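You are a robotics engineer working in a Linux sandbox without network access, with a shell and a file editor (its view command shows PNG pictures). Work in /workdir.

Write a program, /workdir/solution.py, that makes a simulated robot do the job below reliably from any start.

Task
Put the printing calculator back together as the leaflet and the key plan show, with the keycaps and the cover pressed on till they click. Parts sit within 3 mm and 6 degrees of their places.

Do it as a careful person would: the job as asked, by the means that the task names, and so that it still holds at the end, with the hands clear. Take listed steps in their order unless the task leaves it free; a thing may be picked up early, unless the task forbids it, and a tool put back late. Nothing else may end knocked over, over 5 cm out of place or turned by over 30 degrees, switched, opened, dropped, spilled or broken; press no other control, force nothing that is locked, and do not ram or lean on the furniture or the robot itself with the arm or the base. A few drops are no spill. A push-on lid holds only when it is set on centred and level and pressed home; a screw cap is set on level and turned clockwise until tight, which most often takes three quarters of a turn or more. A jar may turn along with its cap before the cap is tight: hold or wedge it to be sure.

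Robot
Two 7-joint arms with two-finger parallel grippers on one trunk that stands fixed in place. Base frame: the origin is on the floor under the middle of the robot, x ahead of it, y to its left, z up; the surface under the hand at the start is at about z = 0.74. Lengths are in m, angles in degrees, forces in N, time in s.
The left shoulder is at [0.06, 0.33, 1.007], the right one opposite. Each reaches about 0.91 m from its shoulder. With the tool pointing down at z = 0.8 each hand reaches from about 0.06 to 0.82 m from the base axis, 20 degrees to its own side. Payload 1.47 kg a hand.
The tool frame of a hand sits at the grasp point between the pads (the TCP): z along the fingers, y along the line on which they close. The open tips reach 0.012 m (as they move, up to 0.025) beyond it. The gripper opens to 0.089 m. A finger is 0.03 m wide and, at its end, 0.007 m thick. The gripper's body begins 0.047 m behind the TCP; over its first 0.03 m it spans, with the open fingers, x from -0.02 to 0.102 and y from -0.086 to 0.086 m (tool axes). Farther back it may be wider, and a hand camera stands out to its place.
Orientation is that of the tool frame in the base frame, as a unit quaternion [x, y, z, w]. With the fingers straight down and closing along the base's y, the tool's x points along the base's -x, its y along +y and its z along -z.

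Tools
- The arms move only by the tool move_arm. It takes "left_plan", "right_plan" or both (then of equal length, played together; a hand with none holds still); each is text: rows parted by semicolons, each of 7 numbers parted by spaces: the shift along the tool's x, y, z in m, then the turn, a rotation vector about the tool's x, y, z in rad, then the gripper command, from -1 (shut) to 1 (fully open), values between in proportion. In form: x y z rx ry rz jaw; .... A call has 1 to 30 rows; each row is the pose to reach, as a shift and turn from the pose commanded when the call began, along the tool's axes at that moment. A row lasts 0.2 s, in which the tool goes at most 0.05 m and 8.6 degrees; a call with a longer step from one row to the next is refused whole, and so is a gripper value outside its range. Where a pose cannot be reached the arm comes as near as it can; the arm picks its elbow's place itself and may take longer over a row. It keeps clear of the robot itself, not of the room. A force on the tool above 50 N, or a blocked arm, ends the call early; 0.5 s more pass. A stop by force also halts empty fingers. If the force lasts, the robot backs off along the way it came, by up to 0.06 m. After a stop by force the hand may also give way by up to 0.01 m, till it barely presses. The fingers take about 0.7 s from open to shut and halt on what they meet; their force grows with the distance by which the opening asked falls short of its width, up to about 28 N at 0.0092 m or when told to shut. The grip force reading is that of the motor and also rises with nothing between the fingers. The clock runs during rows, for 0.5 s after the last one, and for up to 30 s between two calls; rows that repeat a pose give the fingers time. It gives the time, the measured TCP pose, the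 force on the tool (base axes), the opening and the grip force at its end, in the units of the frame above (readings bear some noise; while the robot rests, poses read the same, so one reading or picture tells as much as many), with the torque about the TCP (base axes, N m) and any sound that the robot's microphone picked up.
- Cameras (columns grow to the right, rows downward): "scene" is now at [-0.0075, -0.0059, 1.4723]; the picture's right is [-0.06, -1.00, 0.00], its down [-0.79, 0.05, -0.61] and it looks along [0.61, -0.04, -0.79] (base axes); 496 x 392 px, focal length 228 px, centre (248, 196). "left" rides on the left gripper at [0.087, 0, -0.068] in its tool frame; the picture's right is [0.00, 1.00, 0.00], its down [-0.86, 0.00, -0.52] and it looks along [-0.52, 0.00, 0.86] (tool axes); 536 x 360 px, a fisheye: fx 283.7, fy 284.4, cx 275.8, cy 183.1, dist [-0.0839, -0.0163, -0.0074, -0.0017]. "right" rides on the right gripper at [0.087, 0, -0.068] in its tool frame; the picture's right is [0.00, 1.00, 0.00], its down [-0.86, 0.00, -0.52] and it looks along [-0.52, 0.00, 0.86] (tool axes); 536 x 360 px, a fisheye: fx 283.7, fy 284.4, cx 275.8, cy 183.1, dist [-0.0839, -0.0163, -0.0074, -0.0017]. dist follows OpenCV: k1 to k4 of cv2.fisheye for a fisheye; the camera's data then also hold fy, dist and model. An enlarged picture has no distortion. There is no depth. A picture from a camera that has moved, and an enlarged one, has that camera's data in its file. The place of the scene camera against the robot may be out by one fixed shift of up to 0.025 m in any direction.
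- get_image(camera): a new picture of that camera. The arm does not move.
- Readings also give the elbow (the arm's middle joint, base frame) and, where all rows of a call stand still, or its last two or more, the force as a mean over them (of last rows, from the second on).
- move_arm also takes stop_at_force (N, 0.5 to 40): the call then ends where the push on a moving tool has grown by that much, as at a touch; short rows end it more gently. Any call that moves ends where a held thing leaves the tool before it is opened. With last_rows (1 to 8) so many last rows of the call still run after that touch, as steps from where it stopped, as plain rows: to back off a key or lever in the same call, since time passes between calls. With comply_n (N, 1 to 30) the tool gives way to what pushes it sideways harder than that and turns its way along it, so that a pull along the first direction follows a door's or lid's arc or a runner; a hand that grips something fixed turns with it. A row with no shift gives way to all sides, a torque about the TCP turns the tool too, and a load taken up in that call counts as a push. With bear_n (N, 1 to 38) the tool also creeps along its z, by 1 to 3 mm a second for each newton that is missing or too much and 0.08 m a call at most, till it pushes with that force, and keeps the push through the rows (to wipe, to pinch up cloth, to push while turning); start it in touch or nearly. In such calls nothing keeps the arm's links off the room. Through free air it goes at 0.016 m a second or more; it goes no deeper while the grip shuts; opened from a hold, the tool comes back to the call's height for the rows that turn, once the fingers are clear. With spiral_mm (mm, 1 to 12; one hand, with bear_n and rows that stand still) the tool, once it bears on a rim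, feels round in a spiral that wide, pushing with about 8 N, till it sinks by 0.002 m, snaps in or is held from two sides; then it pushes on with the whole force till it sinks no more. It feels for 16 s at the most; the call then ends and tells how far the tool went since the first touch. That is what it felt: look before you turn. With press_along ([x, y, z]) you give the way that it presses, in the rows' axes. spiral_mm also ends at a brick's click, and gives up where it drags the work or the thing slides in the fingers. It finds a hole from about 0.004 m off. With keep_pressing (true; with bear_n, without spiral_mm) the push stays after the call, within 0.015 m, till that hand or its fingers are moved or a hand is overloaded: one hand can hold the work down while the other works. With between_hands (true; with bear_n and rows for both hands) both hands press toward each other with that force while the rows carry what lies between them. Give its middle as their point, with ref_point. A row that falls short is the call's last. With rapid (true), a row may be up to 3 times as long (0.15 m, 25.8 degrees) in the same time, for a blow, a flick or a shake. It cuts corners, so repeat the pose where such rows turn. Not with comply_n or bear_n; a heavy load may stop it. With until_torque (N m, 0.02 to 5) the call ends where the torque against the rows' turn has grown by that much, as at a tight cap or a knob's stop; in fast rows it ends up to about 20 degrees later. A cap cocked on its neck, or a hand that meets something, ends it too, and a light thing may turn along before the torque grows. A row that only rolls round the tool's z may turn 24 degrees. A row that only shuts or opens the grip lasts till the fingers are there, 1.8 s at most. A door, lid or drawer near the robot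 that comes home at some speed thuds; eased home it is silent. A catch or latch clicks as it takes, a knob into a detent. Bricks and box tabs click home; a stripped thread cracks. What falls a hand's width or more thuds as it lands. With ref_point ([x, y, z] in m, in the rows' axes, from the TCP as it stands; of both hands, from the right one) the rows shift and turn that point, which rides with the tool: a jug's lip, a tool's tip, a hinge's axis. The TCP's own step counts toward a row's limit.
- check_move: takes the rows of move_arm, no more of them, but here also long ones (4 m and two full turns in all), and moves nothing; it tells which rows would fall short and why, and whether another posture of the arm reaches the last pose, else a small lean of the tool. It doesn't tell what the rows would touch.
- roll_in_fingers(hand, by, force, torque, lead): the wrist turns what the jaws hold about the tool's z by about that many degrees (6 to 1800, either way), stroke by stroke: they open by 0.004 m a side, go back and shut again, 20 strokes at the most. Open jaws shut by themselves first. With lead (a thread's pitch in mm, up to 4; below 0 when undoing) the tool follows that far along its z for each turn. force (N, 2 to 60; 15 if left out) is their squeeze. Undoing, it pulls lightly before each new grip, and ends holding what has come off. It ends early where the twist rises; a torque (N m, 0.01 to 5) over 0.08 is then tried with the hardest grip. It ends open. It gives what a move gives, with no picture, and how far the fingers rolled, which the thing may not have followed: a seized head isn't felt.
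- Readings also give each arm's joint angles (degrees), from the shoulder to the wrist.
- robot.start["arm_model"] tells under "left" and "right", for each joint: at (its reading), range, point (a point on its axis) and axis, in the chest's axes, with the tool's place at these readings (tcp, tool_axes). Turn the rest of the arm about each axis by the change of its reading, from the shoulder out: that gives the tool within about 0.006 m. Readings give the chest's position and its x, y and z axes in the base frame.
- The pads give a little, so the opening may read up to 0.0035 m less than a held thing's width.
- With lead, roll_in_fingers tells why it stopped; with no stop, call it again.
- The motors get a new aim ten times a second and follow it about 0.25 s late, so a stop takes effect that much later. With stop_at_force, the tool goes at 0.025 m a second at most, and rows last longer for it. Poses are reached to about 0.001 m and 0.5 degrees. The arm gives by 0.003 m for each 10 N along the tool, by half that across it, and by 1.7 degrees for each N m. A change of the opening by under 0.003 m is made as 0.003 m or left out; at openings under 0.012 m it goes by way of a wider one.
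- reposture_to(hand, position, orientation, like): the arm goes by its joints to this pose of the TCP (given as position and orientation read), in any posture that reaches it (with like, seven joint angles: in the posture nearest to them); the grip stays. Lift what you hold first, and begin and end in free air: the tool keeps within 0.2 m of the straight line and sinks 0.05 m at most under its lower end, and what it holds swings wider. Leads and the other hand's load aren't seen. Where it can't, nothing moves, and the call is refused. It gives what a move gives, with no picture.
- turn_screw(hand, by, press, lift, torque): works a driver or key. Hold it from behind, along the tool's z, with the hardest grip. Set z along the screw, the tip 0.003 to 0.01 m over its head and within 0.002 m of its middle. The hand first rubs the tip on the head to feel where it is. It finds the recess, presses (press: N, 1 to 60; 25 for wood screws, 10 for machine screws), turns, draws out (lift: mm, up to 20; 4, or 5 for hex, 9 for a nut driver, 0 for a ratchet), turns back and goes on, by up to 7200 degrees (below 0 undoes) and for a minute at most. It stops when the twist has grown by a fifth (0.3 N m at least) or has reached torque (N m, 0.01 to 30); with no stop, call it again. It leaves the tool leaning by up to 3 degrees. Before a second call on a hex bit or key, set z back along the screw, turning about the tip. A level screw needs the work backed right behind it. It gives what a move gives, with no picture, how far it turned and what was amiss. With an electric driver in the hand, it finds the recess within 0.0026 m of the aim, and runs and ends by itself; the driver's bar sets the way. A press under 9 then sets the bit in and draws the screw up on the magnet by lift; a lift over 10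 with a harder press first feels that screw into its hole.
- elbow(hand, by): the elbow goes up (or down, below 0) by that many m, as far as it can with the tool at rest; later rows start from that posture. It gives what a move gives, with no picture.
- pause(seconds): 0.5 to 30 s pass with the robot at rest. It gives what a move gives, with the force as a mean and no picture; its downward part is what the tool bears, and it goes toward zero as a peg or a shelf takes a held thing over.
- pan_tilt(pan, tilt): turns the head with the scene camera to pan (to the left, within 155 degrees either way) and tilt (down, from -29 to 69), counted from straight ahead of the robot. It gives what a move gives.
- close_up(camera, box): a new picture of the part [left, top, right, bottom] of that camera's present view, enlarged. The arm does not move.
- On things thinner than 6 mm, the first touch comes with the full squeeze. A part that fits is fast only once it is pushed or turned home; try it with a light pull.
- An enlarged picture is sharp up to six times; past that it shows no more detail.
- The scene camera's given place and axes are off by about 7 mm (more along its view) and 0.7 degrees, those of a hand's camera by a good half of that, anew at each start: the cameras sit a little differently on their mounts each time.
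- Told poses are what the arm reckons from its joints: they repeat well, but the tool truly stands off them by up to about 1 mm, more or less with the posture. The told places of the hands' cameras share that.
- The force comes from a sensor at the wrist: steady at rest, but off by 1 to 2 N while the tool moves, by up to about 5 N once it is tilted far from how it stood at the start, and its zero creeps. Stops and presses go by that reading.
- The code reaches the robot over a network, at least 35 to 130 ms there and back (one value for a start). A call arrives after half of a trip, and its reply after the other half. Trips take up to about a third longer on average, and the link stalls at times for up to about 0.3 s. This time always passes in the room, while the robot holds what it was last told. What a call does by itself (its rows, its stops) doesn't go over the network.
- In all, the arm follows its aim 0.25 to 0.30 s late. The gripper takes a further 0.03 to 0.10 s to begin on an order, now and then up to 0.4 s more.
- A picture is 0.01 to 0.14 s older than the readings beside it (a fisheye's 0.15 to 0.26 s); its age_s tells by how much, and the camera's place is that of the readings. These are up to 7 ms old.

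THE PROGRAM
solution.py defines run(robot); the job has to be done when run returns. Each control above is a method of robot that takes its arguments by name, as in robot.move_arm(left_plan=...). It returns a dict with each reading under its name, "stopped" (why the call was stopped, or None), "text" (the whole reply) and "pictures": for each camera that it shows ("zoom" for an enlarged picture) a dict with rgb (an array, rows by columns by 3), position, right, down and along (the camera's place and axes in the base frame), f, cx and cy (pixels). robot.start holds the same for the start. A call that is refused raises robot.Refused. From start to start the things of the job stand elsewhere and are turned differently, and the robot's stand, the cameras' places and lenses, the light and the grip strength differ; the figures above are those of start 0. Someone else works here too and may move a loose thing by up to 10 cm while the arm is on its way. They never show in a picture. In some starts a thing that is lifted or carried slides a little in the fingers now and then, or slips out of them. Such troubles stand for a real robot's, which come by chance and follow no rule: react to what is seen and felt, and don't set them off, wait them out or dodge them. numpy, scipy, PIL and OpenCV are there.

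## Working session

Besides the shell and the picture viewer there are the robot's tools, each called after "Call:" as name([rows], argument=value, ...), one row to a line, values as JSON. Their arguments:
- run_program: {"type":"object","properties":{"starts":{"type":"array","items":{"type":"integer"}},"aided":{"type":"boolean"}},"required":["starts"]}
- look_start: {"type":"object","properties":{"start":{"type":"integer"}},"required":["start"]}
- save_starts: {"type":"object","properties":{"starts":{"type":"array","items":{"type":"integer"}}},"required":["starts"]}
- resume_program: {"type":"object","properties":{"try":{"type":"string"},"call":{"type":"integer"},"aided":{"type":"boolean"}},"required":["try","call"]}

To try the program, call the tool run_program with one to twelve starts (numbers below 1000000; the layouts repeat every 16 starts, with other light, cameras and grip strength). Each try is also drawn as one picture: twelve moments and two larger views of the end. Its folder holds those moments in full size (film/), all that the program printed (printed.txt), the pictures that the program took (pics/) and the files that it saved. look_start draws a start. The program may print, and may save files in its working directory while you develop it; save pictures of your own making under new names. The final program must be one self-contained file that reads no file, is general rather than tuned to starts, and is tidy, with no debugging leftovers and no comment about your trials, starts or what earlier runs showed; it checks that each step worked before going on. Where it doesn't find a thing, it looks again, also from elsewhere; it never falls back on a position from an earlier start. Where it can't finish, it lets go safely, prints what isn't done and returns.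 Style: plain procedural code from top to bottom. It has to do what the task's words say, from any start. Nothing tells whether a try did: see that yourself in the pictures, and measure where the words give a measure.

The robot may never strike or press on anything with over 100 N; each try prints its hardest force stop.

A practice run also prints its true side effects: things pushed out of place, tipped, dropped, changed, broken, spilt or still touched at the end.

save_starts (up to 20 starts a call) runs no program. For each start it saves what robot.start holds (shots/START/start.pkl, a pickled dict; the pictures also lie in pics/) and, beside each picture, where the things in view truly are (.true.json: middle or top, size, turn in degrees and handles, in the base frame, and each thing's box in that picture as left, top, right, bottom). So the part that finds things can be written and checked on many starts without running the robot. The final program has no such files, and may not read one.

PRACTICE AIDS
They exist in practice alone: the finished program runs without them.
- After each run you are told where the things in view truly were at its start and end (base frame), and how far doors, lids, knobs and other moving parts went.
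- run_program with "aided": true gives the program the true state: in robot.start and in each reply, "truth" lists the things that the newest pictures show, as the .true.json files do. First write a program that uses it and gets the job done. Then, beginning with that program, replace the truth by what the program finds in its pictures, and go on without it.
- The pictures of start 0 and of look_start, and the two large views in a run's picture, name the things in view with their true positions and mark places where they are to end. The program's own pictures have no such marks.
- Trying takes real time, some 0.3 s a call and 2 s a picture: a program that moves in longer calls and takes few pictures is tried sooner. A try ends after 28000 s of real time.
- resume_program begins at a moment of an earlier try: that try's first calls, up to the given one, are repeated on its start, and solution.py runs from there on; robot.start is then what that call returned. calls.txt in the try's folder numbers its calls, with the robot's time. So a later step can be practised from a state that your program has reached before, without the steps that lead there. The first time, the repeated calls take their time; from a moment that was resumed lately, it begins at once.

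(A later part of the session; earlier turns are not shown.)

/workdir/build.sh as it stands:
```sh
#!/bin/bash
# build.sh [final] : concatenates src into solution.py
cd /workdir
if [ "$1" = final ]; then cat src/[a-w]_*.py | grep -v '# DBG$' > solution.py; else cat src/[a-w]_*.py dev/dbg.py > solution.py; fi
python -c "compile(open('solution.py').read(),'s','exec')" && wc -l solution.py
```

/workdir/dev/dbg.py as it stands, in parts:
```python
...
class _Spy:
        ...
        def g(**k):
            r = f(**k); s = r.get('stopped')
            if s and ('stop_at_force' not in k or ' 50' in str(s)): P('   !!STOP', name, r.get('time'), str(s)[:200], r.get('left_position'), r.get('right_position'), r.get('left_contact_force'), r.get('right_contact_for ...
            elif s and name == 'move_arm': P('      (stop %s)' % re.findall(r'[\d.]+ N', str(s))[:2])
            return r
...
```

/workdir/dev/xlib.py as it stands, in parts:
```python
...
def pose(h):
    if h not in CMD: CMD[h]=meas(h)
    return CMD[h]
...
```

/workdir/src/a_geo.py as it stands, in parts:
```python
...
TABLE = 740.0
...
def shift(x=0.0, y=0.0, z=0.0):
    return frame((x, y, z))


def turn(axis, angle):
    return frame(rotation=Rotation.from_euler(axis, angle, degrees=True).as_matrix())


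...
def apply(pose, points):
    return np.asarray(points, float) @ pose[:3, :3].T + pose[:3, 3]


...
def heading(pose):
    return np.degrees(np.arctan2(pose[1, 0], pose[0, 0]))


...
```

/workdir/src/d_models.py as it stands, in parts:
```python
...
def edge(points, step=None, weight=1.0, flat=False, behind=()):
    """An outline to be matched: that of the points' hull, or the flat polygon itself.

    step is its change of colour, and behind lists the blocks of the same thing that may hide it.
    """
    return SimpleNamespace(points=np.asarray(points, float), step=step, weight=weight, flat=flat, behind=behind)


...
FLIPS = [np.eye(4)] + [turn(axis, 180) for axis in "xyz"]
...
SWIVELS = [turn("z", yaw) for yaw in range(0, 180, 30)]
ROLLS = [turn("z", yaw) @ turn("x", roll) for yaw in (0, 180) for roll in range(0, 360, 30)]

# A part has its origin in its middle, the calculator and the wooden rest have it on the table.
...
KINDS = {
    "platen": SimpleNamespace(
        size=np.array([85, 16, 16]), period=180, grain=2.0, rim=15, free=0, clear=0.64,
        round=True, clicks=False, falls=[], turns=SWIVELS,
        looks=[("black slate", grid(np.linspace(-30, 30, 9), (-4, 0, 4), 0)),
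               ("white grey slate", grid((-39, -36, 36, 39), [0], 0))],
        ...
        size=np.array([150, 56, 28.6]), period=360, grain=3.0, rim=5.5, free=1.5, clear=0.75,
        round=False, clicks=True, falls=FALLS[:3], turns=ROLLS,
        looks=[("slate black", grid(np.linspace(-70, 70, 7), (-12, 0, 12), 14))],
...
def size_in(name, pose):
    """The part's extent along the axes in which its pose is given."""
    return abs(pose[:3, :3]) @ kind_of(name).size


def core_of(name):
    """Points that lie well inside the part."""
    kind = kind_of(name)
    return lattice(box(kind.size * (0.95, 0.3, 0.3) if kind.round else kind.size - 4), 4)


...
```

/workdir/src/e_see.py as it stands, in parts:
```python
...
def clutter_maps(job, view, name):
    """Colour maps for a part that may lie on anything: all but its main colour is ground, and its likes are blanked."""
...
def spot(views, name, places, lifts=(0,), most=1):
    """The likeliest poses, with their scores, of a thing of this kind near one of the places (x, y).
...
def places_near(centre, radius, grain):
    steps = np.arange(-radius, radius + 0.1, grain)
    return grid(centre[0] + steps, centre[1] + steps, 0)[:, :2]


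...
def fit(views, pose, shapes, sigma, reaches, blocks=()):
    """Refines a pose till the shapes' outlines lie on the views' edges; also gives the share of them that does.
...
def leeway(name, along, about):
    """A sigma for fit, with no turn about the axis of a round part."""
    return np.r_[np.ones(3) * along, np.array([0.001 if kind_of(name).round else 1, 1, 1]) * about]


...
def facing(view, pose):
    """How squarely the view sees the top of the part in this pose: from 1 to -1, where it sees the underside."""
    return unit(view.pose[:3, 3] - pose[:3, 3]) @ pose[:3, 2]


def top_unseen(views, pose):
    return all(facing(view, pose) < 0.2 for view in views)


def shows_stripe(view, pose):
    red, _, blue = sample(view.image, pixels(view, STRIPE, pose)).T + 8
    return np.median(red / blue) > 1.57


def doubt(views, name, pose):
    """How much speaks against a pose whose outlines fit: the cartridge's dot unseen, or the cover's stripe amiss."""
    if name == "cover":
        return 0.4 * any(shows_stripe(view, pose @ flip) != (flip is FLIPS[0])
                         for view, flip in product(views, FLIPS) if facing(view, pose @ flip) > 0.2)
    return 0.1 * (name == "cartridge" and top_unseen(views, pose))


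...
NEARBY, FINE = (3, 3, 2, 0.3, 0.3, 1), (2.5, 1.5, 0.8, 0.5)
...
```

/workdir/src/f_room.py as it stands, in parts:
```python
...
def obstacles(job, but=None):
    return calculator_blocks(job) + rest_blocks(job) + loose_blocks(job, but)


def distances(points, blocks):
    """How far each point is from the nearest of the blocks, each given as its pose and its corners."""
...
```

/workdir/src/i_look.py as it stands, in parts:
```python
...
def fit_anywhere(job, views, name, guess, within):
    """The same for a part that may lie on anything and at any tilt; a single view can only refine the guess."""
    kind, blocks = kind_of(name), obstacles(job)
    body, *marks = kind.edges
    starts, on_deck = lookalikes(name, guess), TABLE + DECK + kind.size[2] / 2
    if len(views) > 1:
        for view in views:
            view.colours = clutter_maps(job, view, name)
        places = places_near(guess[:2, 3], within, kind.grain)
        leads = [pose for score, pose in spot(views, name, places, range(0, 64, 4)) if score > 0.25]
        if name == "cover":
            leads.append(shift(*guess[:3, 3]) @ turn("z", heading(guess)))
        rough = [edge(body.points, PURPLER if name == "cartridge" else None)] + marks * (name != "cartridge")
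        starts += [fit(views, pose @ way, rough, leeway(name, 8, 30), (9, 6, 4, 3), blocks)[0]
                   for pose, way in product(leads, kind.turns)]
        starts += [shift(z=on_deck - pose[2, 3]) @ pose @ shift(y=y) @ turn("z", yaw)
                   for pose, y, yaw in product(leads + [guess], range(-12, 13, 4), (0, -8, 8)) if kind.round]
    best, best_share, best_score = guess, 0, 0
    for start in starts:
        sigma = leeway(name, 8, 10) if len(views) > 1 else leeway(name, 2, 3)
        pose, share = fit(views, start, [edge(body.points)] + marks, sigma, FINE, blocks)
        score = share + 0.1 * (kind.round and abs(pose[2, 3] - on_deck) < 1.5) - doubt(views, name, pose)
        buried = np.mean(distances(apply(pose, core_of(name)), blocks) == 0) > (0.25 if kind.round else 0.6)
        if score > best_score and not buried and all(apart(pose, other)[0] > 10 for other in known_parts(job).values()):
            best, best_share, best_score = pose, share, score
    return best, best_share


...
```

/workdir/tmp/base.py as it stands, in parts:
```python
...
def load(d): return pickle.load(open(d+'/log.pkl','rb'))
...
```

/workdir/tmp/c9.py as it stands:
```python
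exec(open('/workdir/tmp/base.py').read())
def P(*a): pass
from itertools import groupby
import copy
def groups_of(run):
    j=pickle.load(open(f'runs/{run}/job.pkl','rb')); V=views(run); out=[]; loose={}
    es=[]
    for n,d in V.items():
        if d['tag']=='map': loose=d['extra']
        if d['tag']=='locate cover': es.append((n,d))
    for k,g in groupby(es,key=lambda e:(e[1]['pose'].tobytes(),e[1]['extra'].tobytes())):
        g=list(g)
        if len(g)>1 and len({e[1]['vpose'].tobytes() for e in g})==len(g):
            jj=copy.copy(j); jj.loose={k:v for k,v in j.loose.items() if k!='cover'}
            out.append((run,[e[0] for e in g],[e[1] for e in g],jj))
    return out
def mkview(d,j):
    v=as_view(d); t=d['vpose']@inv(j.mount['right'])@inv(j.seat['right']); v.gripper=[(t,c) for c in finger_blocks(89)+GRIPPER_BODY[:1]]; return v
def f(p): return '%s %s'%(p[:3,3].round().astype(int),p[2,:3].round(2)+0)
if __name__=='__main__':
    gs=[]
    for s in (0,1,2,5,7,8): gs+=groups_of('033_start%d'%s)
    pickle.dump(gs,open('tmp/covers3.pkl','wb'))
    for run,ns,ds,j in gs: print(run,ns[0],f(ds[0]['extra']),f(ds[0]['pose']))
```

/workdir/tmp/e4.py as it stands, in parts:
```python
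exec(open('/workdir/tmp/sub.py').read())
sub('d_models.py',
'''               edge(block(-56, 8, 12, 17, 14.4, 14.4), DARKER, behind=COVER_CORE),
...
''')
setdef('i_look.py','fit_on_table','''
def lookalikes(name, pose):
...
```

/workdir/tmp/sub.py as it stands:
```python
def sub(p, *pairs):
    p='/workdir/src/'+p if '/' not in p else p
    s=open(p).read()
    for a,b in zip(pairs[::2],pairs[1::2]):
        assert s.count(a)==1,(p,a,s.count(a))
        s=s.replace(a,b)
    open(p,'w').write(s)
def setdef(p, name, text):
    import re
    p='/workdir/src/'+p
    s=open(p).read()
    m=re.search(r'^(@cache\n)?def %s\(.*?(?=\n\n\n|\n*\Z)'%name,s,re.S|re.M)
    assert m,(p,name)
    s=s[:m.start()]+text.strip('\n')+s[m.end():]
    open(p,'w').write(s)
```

View /workdir/tmp/a.png

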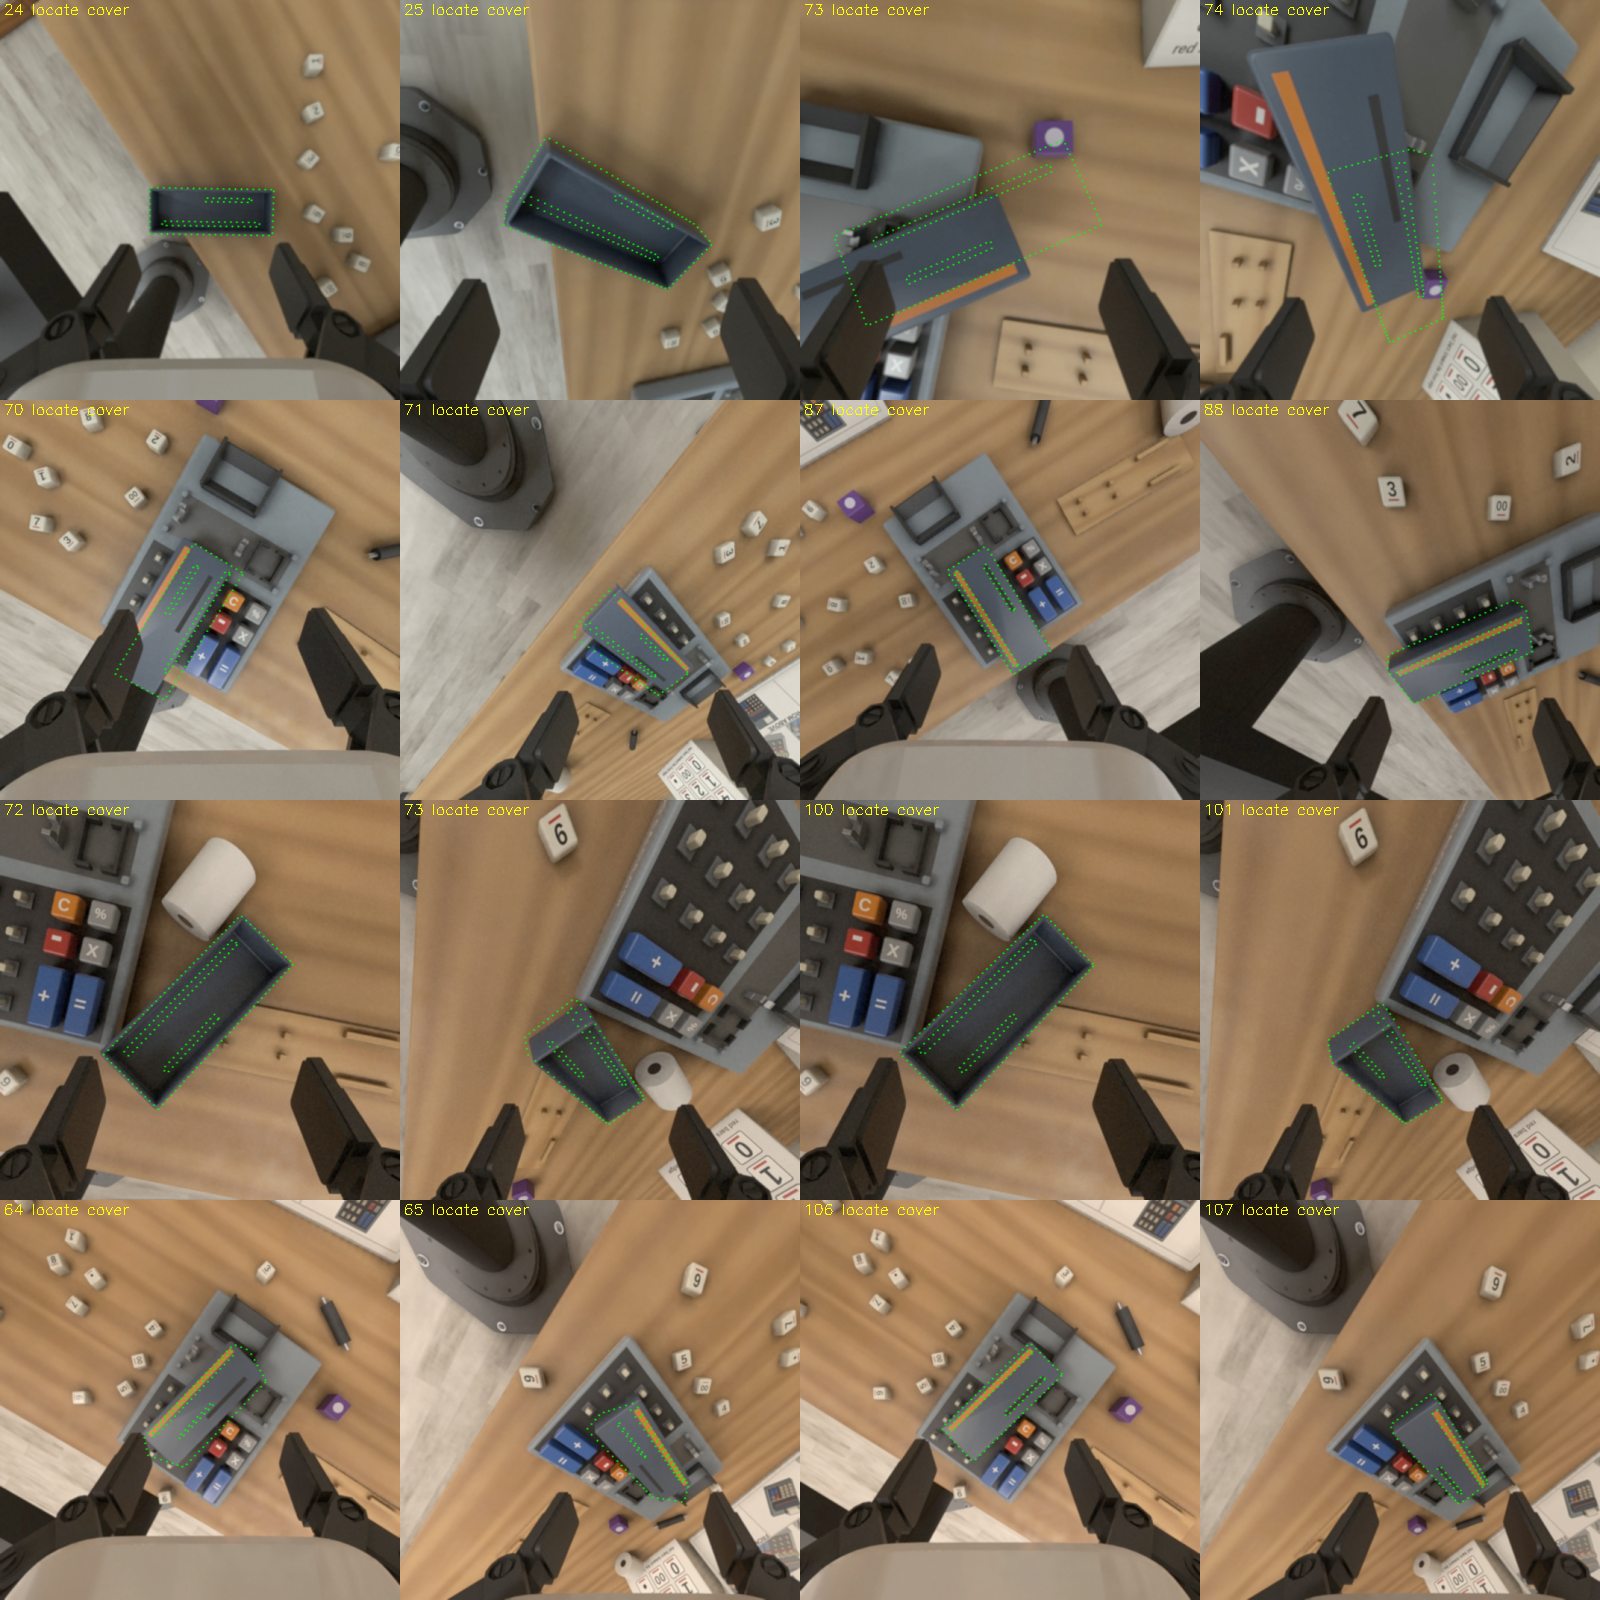

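```bash
cd /workdir && cat > tmp/c10.py <<'EOF'
exec(open('/workdir/tmp/c9.py').read().split("if __name__")[0])
gs=pickle.load(open('tmp/covers3.pkl','rb'))
want=[('8',68),('8',177),('5',72),('2',70),('7',64),('7',81),('1',73),('0',45),('1',24),('7',72)]
part=int(sys.argv[1])
kind=KINDS['cover']
for run,ns,ds,j in [g for g in gs if (g[0][-1],g[1][0]) in want][part::2]:
    vs=[mkview(d,j) for d in ds]; guess=ds[0]['extra']; blocks=obstacles(j)
    for v in vs: v.colours=clutter_maps(j,v,'cover')
    leads=[p for s,p in spot(vs,'cover',places_near(guess[:2,3],20,3),range(0,64,4)) if s>.25]+[shift(*guess[:3,3])@turn('z',heading(guess))]
    print(run,ns[0],'leads',[(p[:3,3].round(),round(heading(p))) for p in leads])
    body,*marks=kind.edges
    T={'rolls':ROLLS,
       'slopes':[shift(z=abs(s))@turn('z',y)@turn('y',s)@turn('x',r) for y,s,r in product((0,180),(-14,0,14),range(0,360,90))],
       'lat':[shift(y=s)@turn('z',y)@turn('x',r) for y,s,r in product((0,180),(-10,10),range(0,360,90))]}
    for tn,turns in T.items():
        for reach in ((9,6,4,3),(18,12,8,5,3)):
            t=time.time(); res=[]
            for li,way in product(range(len(leads)),turns):
                p=fit(vs,leads[li]@way,[edge(body.points)]+marks,leeway('cover',8,30),reach,blocks)[0]
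                p,s=fit(vs,p,[edge(body.points)]+marks,leeway('cover',8,10),FINE,blocks)
                if np.mean(distances(apply(p,core_of('cover')),blocks)==0)<.6: res.append((s-doubt(vs,'cover',p),li,p))
            res.sort(key=lambda r:-r[0])
            print('   ',tn,reach[0],'%.2f'%res[0][0],f(res[0][2]),'hits',[r[1] for r in res if r[0]>res[0][0]-.04],'%.0fs'%(time.time()-t),flush=True)
EOF
(timeout 570 python tmp/c10.py 0 > tmp/o0.txt &  timeout 570 python tmp/c10.py 1 > tmp/o1.txt; wait); cat tmp/o0.txt tmp/o1.txt
```

```text
033_start0 45 leads [(array([ 509., -194.,  770.]), -19), (array([ 499., -198.,  770.]), 160)]
    rolls 9 0.78 [ 504 -201  767] [ 0.    0.37 -0.93] hits [0, 0, 1, 1, 1, 1] 13s
    rolls 18 0.79 [ 504 -201  767] [ 0.    0.37 -0.93] hits [0, 1, 1, 1, 1, 0, 0, 0] 14s
    slopes 9 0.77 [ 504 -201  767] [ 0.    0.37 -0.93] hits [1, 1] 12s
    slopes 18 0.78 [ 504 -201  767] [ 0.    0.37 -0.93] hits [1, 1, 0, 0] 14s
    lat 9 0.78 [ 504 -201  767] [ 0.   -0.37 -0.93] hits [0, 0] 8s
    lat 18 0.79 [ 504 -201  767] [ 0.    0.37 -0.93] hits [1, 1, 1, 0, 1, 0] 9s
033_start1 73 leads [(array([ 644., -211.,  794.]), -56), (array([ 664., -227.,  754.]), -26)]
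    rolls 9 0.42 [ 643 -211  799] [-0.03  0.59 -0.8 ] hits [0, 0] 13s
    rolls 18 0.48 [ 635 -215  797] [-0.03 -0.16  0.99] hits [0, 0, 0] 15s
    slopes 9 0.34 [ 645 -210  808] [ 0.18 -0.01 -0.98] hits [0, 0] 13s
    slopes 18 0.48 [ 635 -215  797] [-0.03 -0.16  0.99] hits [0] 16s
    lat 9 0.48 [ 635 -215  797] [-0.03 -0.16  0.99] hits [0] 9s
    lat 18 0.49 [ 635 -214  797] [-0.03 -0.16  0.99] hits [0] 11s
033_start5 72 leads [(array([ 518., -232.,  754.]), -34), (array([ 508., -242.,  754.]), 142)]
    rolls 9 0.59 [ 506 -245  763] [ 0.11 -0.09 -0.99] hits [1, 1] 14s
    rolls 18 0.86 [ 508 -243  769] [ 0.21 -0.01 -0.98] hits [1, 1, 1, 1] 16s
    slopes 9 0.86 [ 508 -243  769] [-0.21  0.01 -0.98] hits [1, 1] 14s
    slopes 18 0.87 [ 508 -243  769] [-0.21  0.01 -0.98] hits [1, 1, 1, 1, 1, 1] 16s
    lat 9 0.54 [ 501 -250  759] [-0.21  0.97 -0.15] hits [1, 0, 0] 9s
    lat 18 0.87 [ 508 -243  769] [ 0.21 -0.01 -0.98] hits [0, 1, 0, 1] 10s
033_start7 72 leads [(array([551., -54., 786.]), 169), (array([571., -70., 789.]), 165)]
    rolls 9 0.55 [554 -56 786] [0.02 0.01 1.  ] hits [0, 1, 1] 13s
    rolls 18 0.58 [551 -56 786] [0.02 0.01 1.  ] hits [0, 0, 0, 1] 15s
    slopes 9 0.55 [554 -56 786] [0.02 0.01 1.  ] hits [0] 14s
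    slopes 18 0.55 [556 -57 786] [0.02 0.01 1.  ] hits [0] 15s
    lat 9 0.45 [555 -44 789] [-0.07 -0.12 -0.99] hits [0, 0, 0] 9s
    lat 18 0.55 [555 -57 786] [0.02 0.01 1.  ] hits [0] 10s
033_start8 68 leads [(array([ 527., -205.,  754.]), -56), (array([ 511., -215.,  754.]), 128)]
    rolls 9 0.52 [ 511 -215  757] [-0.03  0.04 -1.  ] hits [1, 1, 1, 1] 14s
    rolls 18 0.55 [ 511 -214  761] [ 0.08 -0.04 -1.  ] hits [1, 1, 1, 1] 16s
    slopes 9 0.77 [ 512 -213  778] [-0.31  0.05 -0.95] hits [1, 1] 13s
    slopes 18 0.76 [ 512 -213  778] [ 0.31 -0.05 -0.95] hits [1, 1] 15s
    lat 9 0.47 [ 507 -218  754] [ 0.01  0.05 -1.  ] hits [1, 1, 0, 1, 1, 1, 0] 9s
    lat 18 0.53 [ 512 -213  762] [ 0.08 -0.05 -1.  ] hits [1, 0, 1, 0] 10s
033_start1 24 leads [(array([444., 255., 754.]), 146), (array([440., 242., 754.]), -35)]
    rolls 9 0.70 [440 243 753] [-0.01 -0.01 -1.  ] hits [1, 1] 13s
    rolls 18 0.70 [440 243 753] [ 0.01  0.01 -1.  ] hits [0, 0, 0, 0, 1, 1, 1, 1] 14s
    slopes 9 0.70 [440 243 753] [-0.01 -0.01 -1.  ] hits [1, 1] 12s
    slopes 18 0.70 [440 243 753] [ 0.01  0.01 -1.  ] hits [0, 0, 1, 1] 13s
    lat 9 0.70 [440 243 753] [-0.01 -0.01 -1.  ] hits [0, 1, 0, 1] 8s
    lat 18 0.70 [440 243 753] [-0.01 -0.01 -1.  ] hits [0, 1, 0, 1, 1, 1] 9s
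033_start2 70 leads [(array([538., -11., 782.]), 0), (array([540.,  -9., 789.]), 0)]
    rolls 9 0.65 [536  -7 784] [ 0.   -0.05 -1.  ] hits [0, 0, 0, 0, 0, 0] 11s
    rolls 18 0.93 [537   4 785] [0. 0. 1.] hits [0, 1] 13s
    slopes 9 0.65 [536  -7 784] [ 0.   -0.05 -1.  ] hits [0, 0] 11s
    slopes 18 0.66 [536  -7 784] [ 0.   -0.06 -1.  ] hits [0, 0] 13s
    lat 9 0.93 [537   4 785] [0. 0. 1.] hits [0, 1] 8s
    lat 18 0.93 [537   4 785] [0. 0. 1.] hits [0, 1] 9s
033_start7 64 leads [(array([496., -55., 786.]), -11), (array([498., -53., 789.]), 169)]
    rolls 9 0.64 [500 -56 788] [-0.02  0.04 -1.  ] hits [0, 0, 0, 0] 12s
    rolls 18 0.93 [503 -44 787] [0.02 0.   1.  ] hits [0, 0, 1, 1] 15s
    slopes 9 0.64 [500 -56 788] [-0.02  0.04 -1.  ] hits [0, 0] 13s
    slopes 18 0.93 [503 -44 787] [0.02 0.   1.  ] hits [0, 1, 1] 14s
    lat 9 0.93 [503 -44 787] [0.02 0.   1.  ] hits [1, 0] 8s
    lat 18 0.93 [503 -44 787] [0.02 0.   1.  ] hits [0, 1] 9s
033_start7 81 leads [(array([499., -55., 786.]), -11), (array([498., -56., 789.]), 169)]
    rolls 9 0.66 [500 -56 787] [ 0.02  0.   -1.  ] hits [0, 1, 1, 0, 0, 1, 0, 1] 13s
    rolls 18 0.93 [503 -44 787] [0.02 0.   1.  ] hits [0, 1, 0, 1] 15s
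    slopes 9 0.66 [500 -56 787] [ 0.02  0.   -1.  ] hits [0, 1, 1, 0] 13s
    slopes 18 0.93 [503 -44 787] [0.02 0.   1.  ] hits [0, 1] 15s
    lat 9 0.93 [503 -44 787] [0.02 0.   1.  ] hits [1, 0] 9s
    lat 18 0.93 [503 -44 787] [0.02 0.   1.  ] hits [0, 1] 10s
033_start8 177 leads [(array([ 518., -211.,  754.]), 131), (array([ 511., -218.,  754.]), 131)]
    rolls 9 0.50 [ 512 -214  755] [ 0.    0.03 -1.  ] hits [1, 0, 0, 1, 0, 0] 14s
    rolls 18 0.53 [ 512 -213  759] [-0.05  0.04 -1.  ] hits [1, 0, 1, 0, 0] 16s
    slopes 9 0.72 [ 512 -213  778] [ 0.31 -0.09 -0.95] hits [0, 0] 14s
    slopes 18 0.75 [ 512 -213  778] [ 0.31 -0.09 -0.95] hits [0, 1, 0, 1] 16s
    lat 9 0.50 [ 516 -211  755] [ 0.   -0.08 -1.  ] hits [1, 1, 0, 0, 1] 9s
    lat 18 0.52 [ 512 -213  760] [ 0.07 -0.03 -1.  ] hits [0, 0, 1, 1] 10s
```

```bash
cd /workdir && cat > tmp/e1.py <<'EOF'
exec(open('/workdir/tmp/sub.py').read())
sub('d_models.py','''ROLLS = [turn("z", yaw) @ turn("x", roll) for yaw in (0, 180) for roll in range(0, 360, 30)]
''','''LEANS = [shift(z=abs(slope)) @ turn("ZYX", (yaw, slope, roll))
         for yaw, slope, roll in product((0, 180), (0, -14, 14), range(0, 360, 30))]
''','turns=ROLLS','turns=LEANS')
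sub('i_look.py','''        if name == "cover":
            leads.append(shift(*guess[:3, 3]) @ turn("z", heading(guess)))
        rough =''','''        reaches = (9, 6, 4, 3)
        if name == "cover":
            leads.append(shift(*guess[:3, 3]) @ turn("z", heading(guess)))
            reaches = (18, 12, 8, 5, 3)
        rough =''','leeway(name, 8, 30), (9, 6, 4, 3), blocks)','leeway(name, 8, 30), reaches, blocks)')
EOF
python tmp/e1.py; cat > tmp/c11.py <<'EOF'
exec(open('/workdir/tmp/c9.py').read().split("if __name__")[0])
gs=pickle.load(open('tmp/covers3.pkl','rb'))
want=[('8',68),('8',177),('5',72),('2',70),('7',64),('0',45),('1',24),('8',85),('8',93),('8',102),('8',136),('8',144),('2',37),('5',138)]
for run,ns,ds,j in [g for g in gs if (g[0][-1],g[1][0]) in want][int(sys.argv[1])::2]:
    vs=[mkview(d,j) for d in ds]; t=time.time()
    p,s=fit_anywhere(j,vs,'cover',ds[0]['extra'],20)
    print(run,ns[0],'%.2f'%s,f(p),doubt(vs,'cover',p),'%.0fs'%(time.time()-t),flush=True)
EOF
(timeout 570 python tmp/c11.py 0 > tmp/o0.txt &  timeout 570 python tmp/c11.py 1 > tmp/o1.txt; wait); cat tmp/o0.txt tmp/o1.txt; for s in 1 2 5; do sed -n '/DROPPED free/,/RECOVERED free/p' runs/033_start$s/out.txt | grep -E "=====|plan|located cover 1 .*|AT |NOT HELD|lifted|direct" | grep -B2 "=====" | cut -c1-200; done
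```

```text
033_start0 45 0.79 [ 504 -201  767] [ 0.    0.37 -0.93] 0.0 55s
033_start2 37 0.88 [ 559 -480  815] [1. 0. 0.] 0.0 52s
033_start5 72 0.87 [ 508 -243  769] [-0.21  0.01 -0.98] 0.0 52s
033_start7 64 0.93 [503 -44 787] [0.02 0.   1.  ] 0.0 48s
033_start8 85 0.46 [585 -71 772] [-0.22 -0.06 -0.97] 0.0 48s
033_start8 102 0.47 [552 -19 773] [-0.07 -0.8  -0.6 ] 0.0 55s
033_start8 144 0.50 [581 -21 769] [-0.1  -0.69 -0.72] 0.0 56s
033_start1 24 0.70 [440 243 753] [ 0.01  0.01 -1.  ] 0.0 53s
033_start2 70 0.93 [537   4 785] [0. 0. 1.] 0.0 50s
033_start5 138 0.93 [ 670 -109  792] [-0.02  0.23  0.97] 0.0 49s
033_start8 68 0.79 [ 512 -213  778] [ 0.31 -0.05 -0.95] 0.0 52s
033_start8 93 0.55 [469 -82 786] [-0.05  0.79 -0.61] 0.0 47s
033_start8 136 0.51 [494 -78 790] [ 0.    0.12 -0.99] 0.0 55s
033_start8 177 0.75 [ 512 -213  778] [ 0.31 -0.09 -0.95] 0.0 62s
      AT [462.6 246.  926. ] [87.3, 37.5, -29.1, 112.5, 26.3, -23.4, 104.3] None time: 234.9 | left_position: [0.2304, 0.5802, 1.0101] | left_orientation: [0.883, 0.47, -0.001, -0.002] | left_contact_
===== cover 1 234.9
--
   plan cover left cost 12.7 [ 70.72  -0.   -12.89  -0.   -35.    -0.  ] [531. -16.] [230.   7.] [540. 400. 815.]
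   located cover 1 share 0.43 [441.39 234.2  751.48   7.77  -8.87 -85.2 ] off [ 1.11 -8.65 -1.6 ] up [0.02 0.19 0.98]
===== cover 2 314.0
--
   plan cover left cost 14.1 [  72.19   -0.    -11.42   83.11   -0.   -159.66] [608. 154.] [589.   1.] [540. 400. 815.]
   located cover 1 share 0.87 [ 464.57  306.23  749.33 -170.67   55.03    4.54] off [-0.39  1.15 -4.06] up [-0.05  0.01 -1.  ]
===== cover 3 385.9
      AT [ 518.3 -473.9  917.8] [-127.1, 29.6, 103.3, 149.8, -169.0, 28.4, 41.7] None time: 224.9 | left_position: [0.23, 0.5803, 1.0103] | left_orientation: [0.873, 0.487, -0.002, 0.0] | left_contact
===== cover 1 224.9
--
   plan cover right cost 12.4 [-72.19   0.    11.42 159.66  -0.    83.11] [561. -54.] [267. -68.] [ 580.  -460.   754.3]
   located cover 1 share 0.96 [ 559.81 -480.45  815.36   81.12  -60.96   81.12] off [ 0.35 -0.25  0.49] up [ 1. -0. -0.]
===== cover 2 331.1
      AT [ 624.8 -470.7  918.9] [-59.3, 17.6, 37.8, 118.7, 57.9, 35.9, -2.9] None time: 224.4 | left_position: [0.2308, 0.5801, 1.01] | left_orientation: [0.891, 0.454, 0.001, -0.001] | left_contact_f
===== cover 1 224.4
--
   lifted r t 302.8 err [-0.39  0.47 -0.62] 0.20 F [1.2, 1.4, 0.7] gap 0.0567    q 
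   located cover 1 share 0.53 [ 642.96 -403.65  811.02   75.64   65.66  -83.44] off [ 2.96 -3.65 -3.98] up [-1.   -0.09  0.03]
===== cover 2 317.9
--
   lifted r t 469.3 err [-0.1  -0.11  0.2 ] 0.29 F [0.8, 3.1, -0.6] gap 0.056    q 
      AT [ 642.1 -386.8 1000.5] [29.3, 45.3, -28.7, 63.6, -30.3, 97.6, 113.4] stopped in row 5 (right hand): the held thing left the tool; the commanded pose is now the measured one time: 470.5 | left
===== cover 3 470.5
```

```bash
cd /workdir && cat > tmp/e1.py <<'EOF'
exec(open('/workdir/tmp/sub.py').read())
setdef('d_models.py','aloft','''
def over_table(name, pose):
    """The height of the part's lowest point above the table."""
    return pose[2, 3] - size_in(name, pose)[2] / 2 - TABLE


def aloft(name, pose):
    """Whether the part lies on something higher than the wooden rest."""
    return over_table(name, pose) > 18
''')
setdef('e_see.py','doubt','''
def doubt(views, name, pose):
    """How much speaks against a pose that fits: the cartridge's dot unseen, the cover sunk in or its stripe amiss."""
    if name != "cover":
        return 0.1 * (name == "cartridge" and top_unseen(views, pose))
    amiss = any(shows_stripe(view, pose @ flip) != (flip is FLIPS[0])
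                for view, flip in product(views, FLIPS) if facing(view, pose @ flip) > 0.2)
    return 0.4 * amiss + 0.15 * (over_table(name, pose) < -2)
''')
EOF
python tmp/e1.py; ./build.sh; cp -r src old/src12
```

```text
2003 solution.py
```

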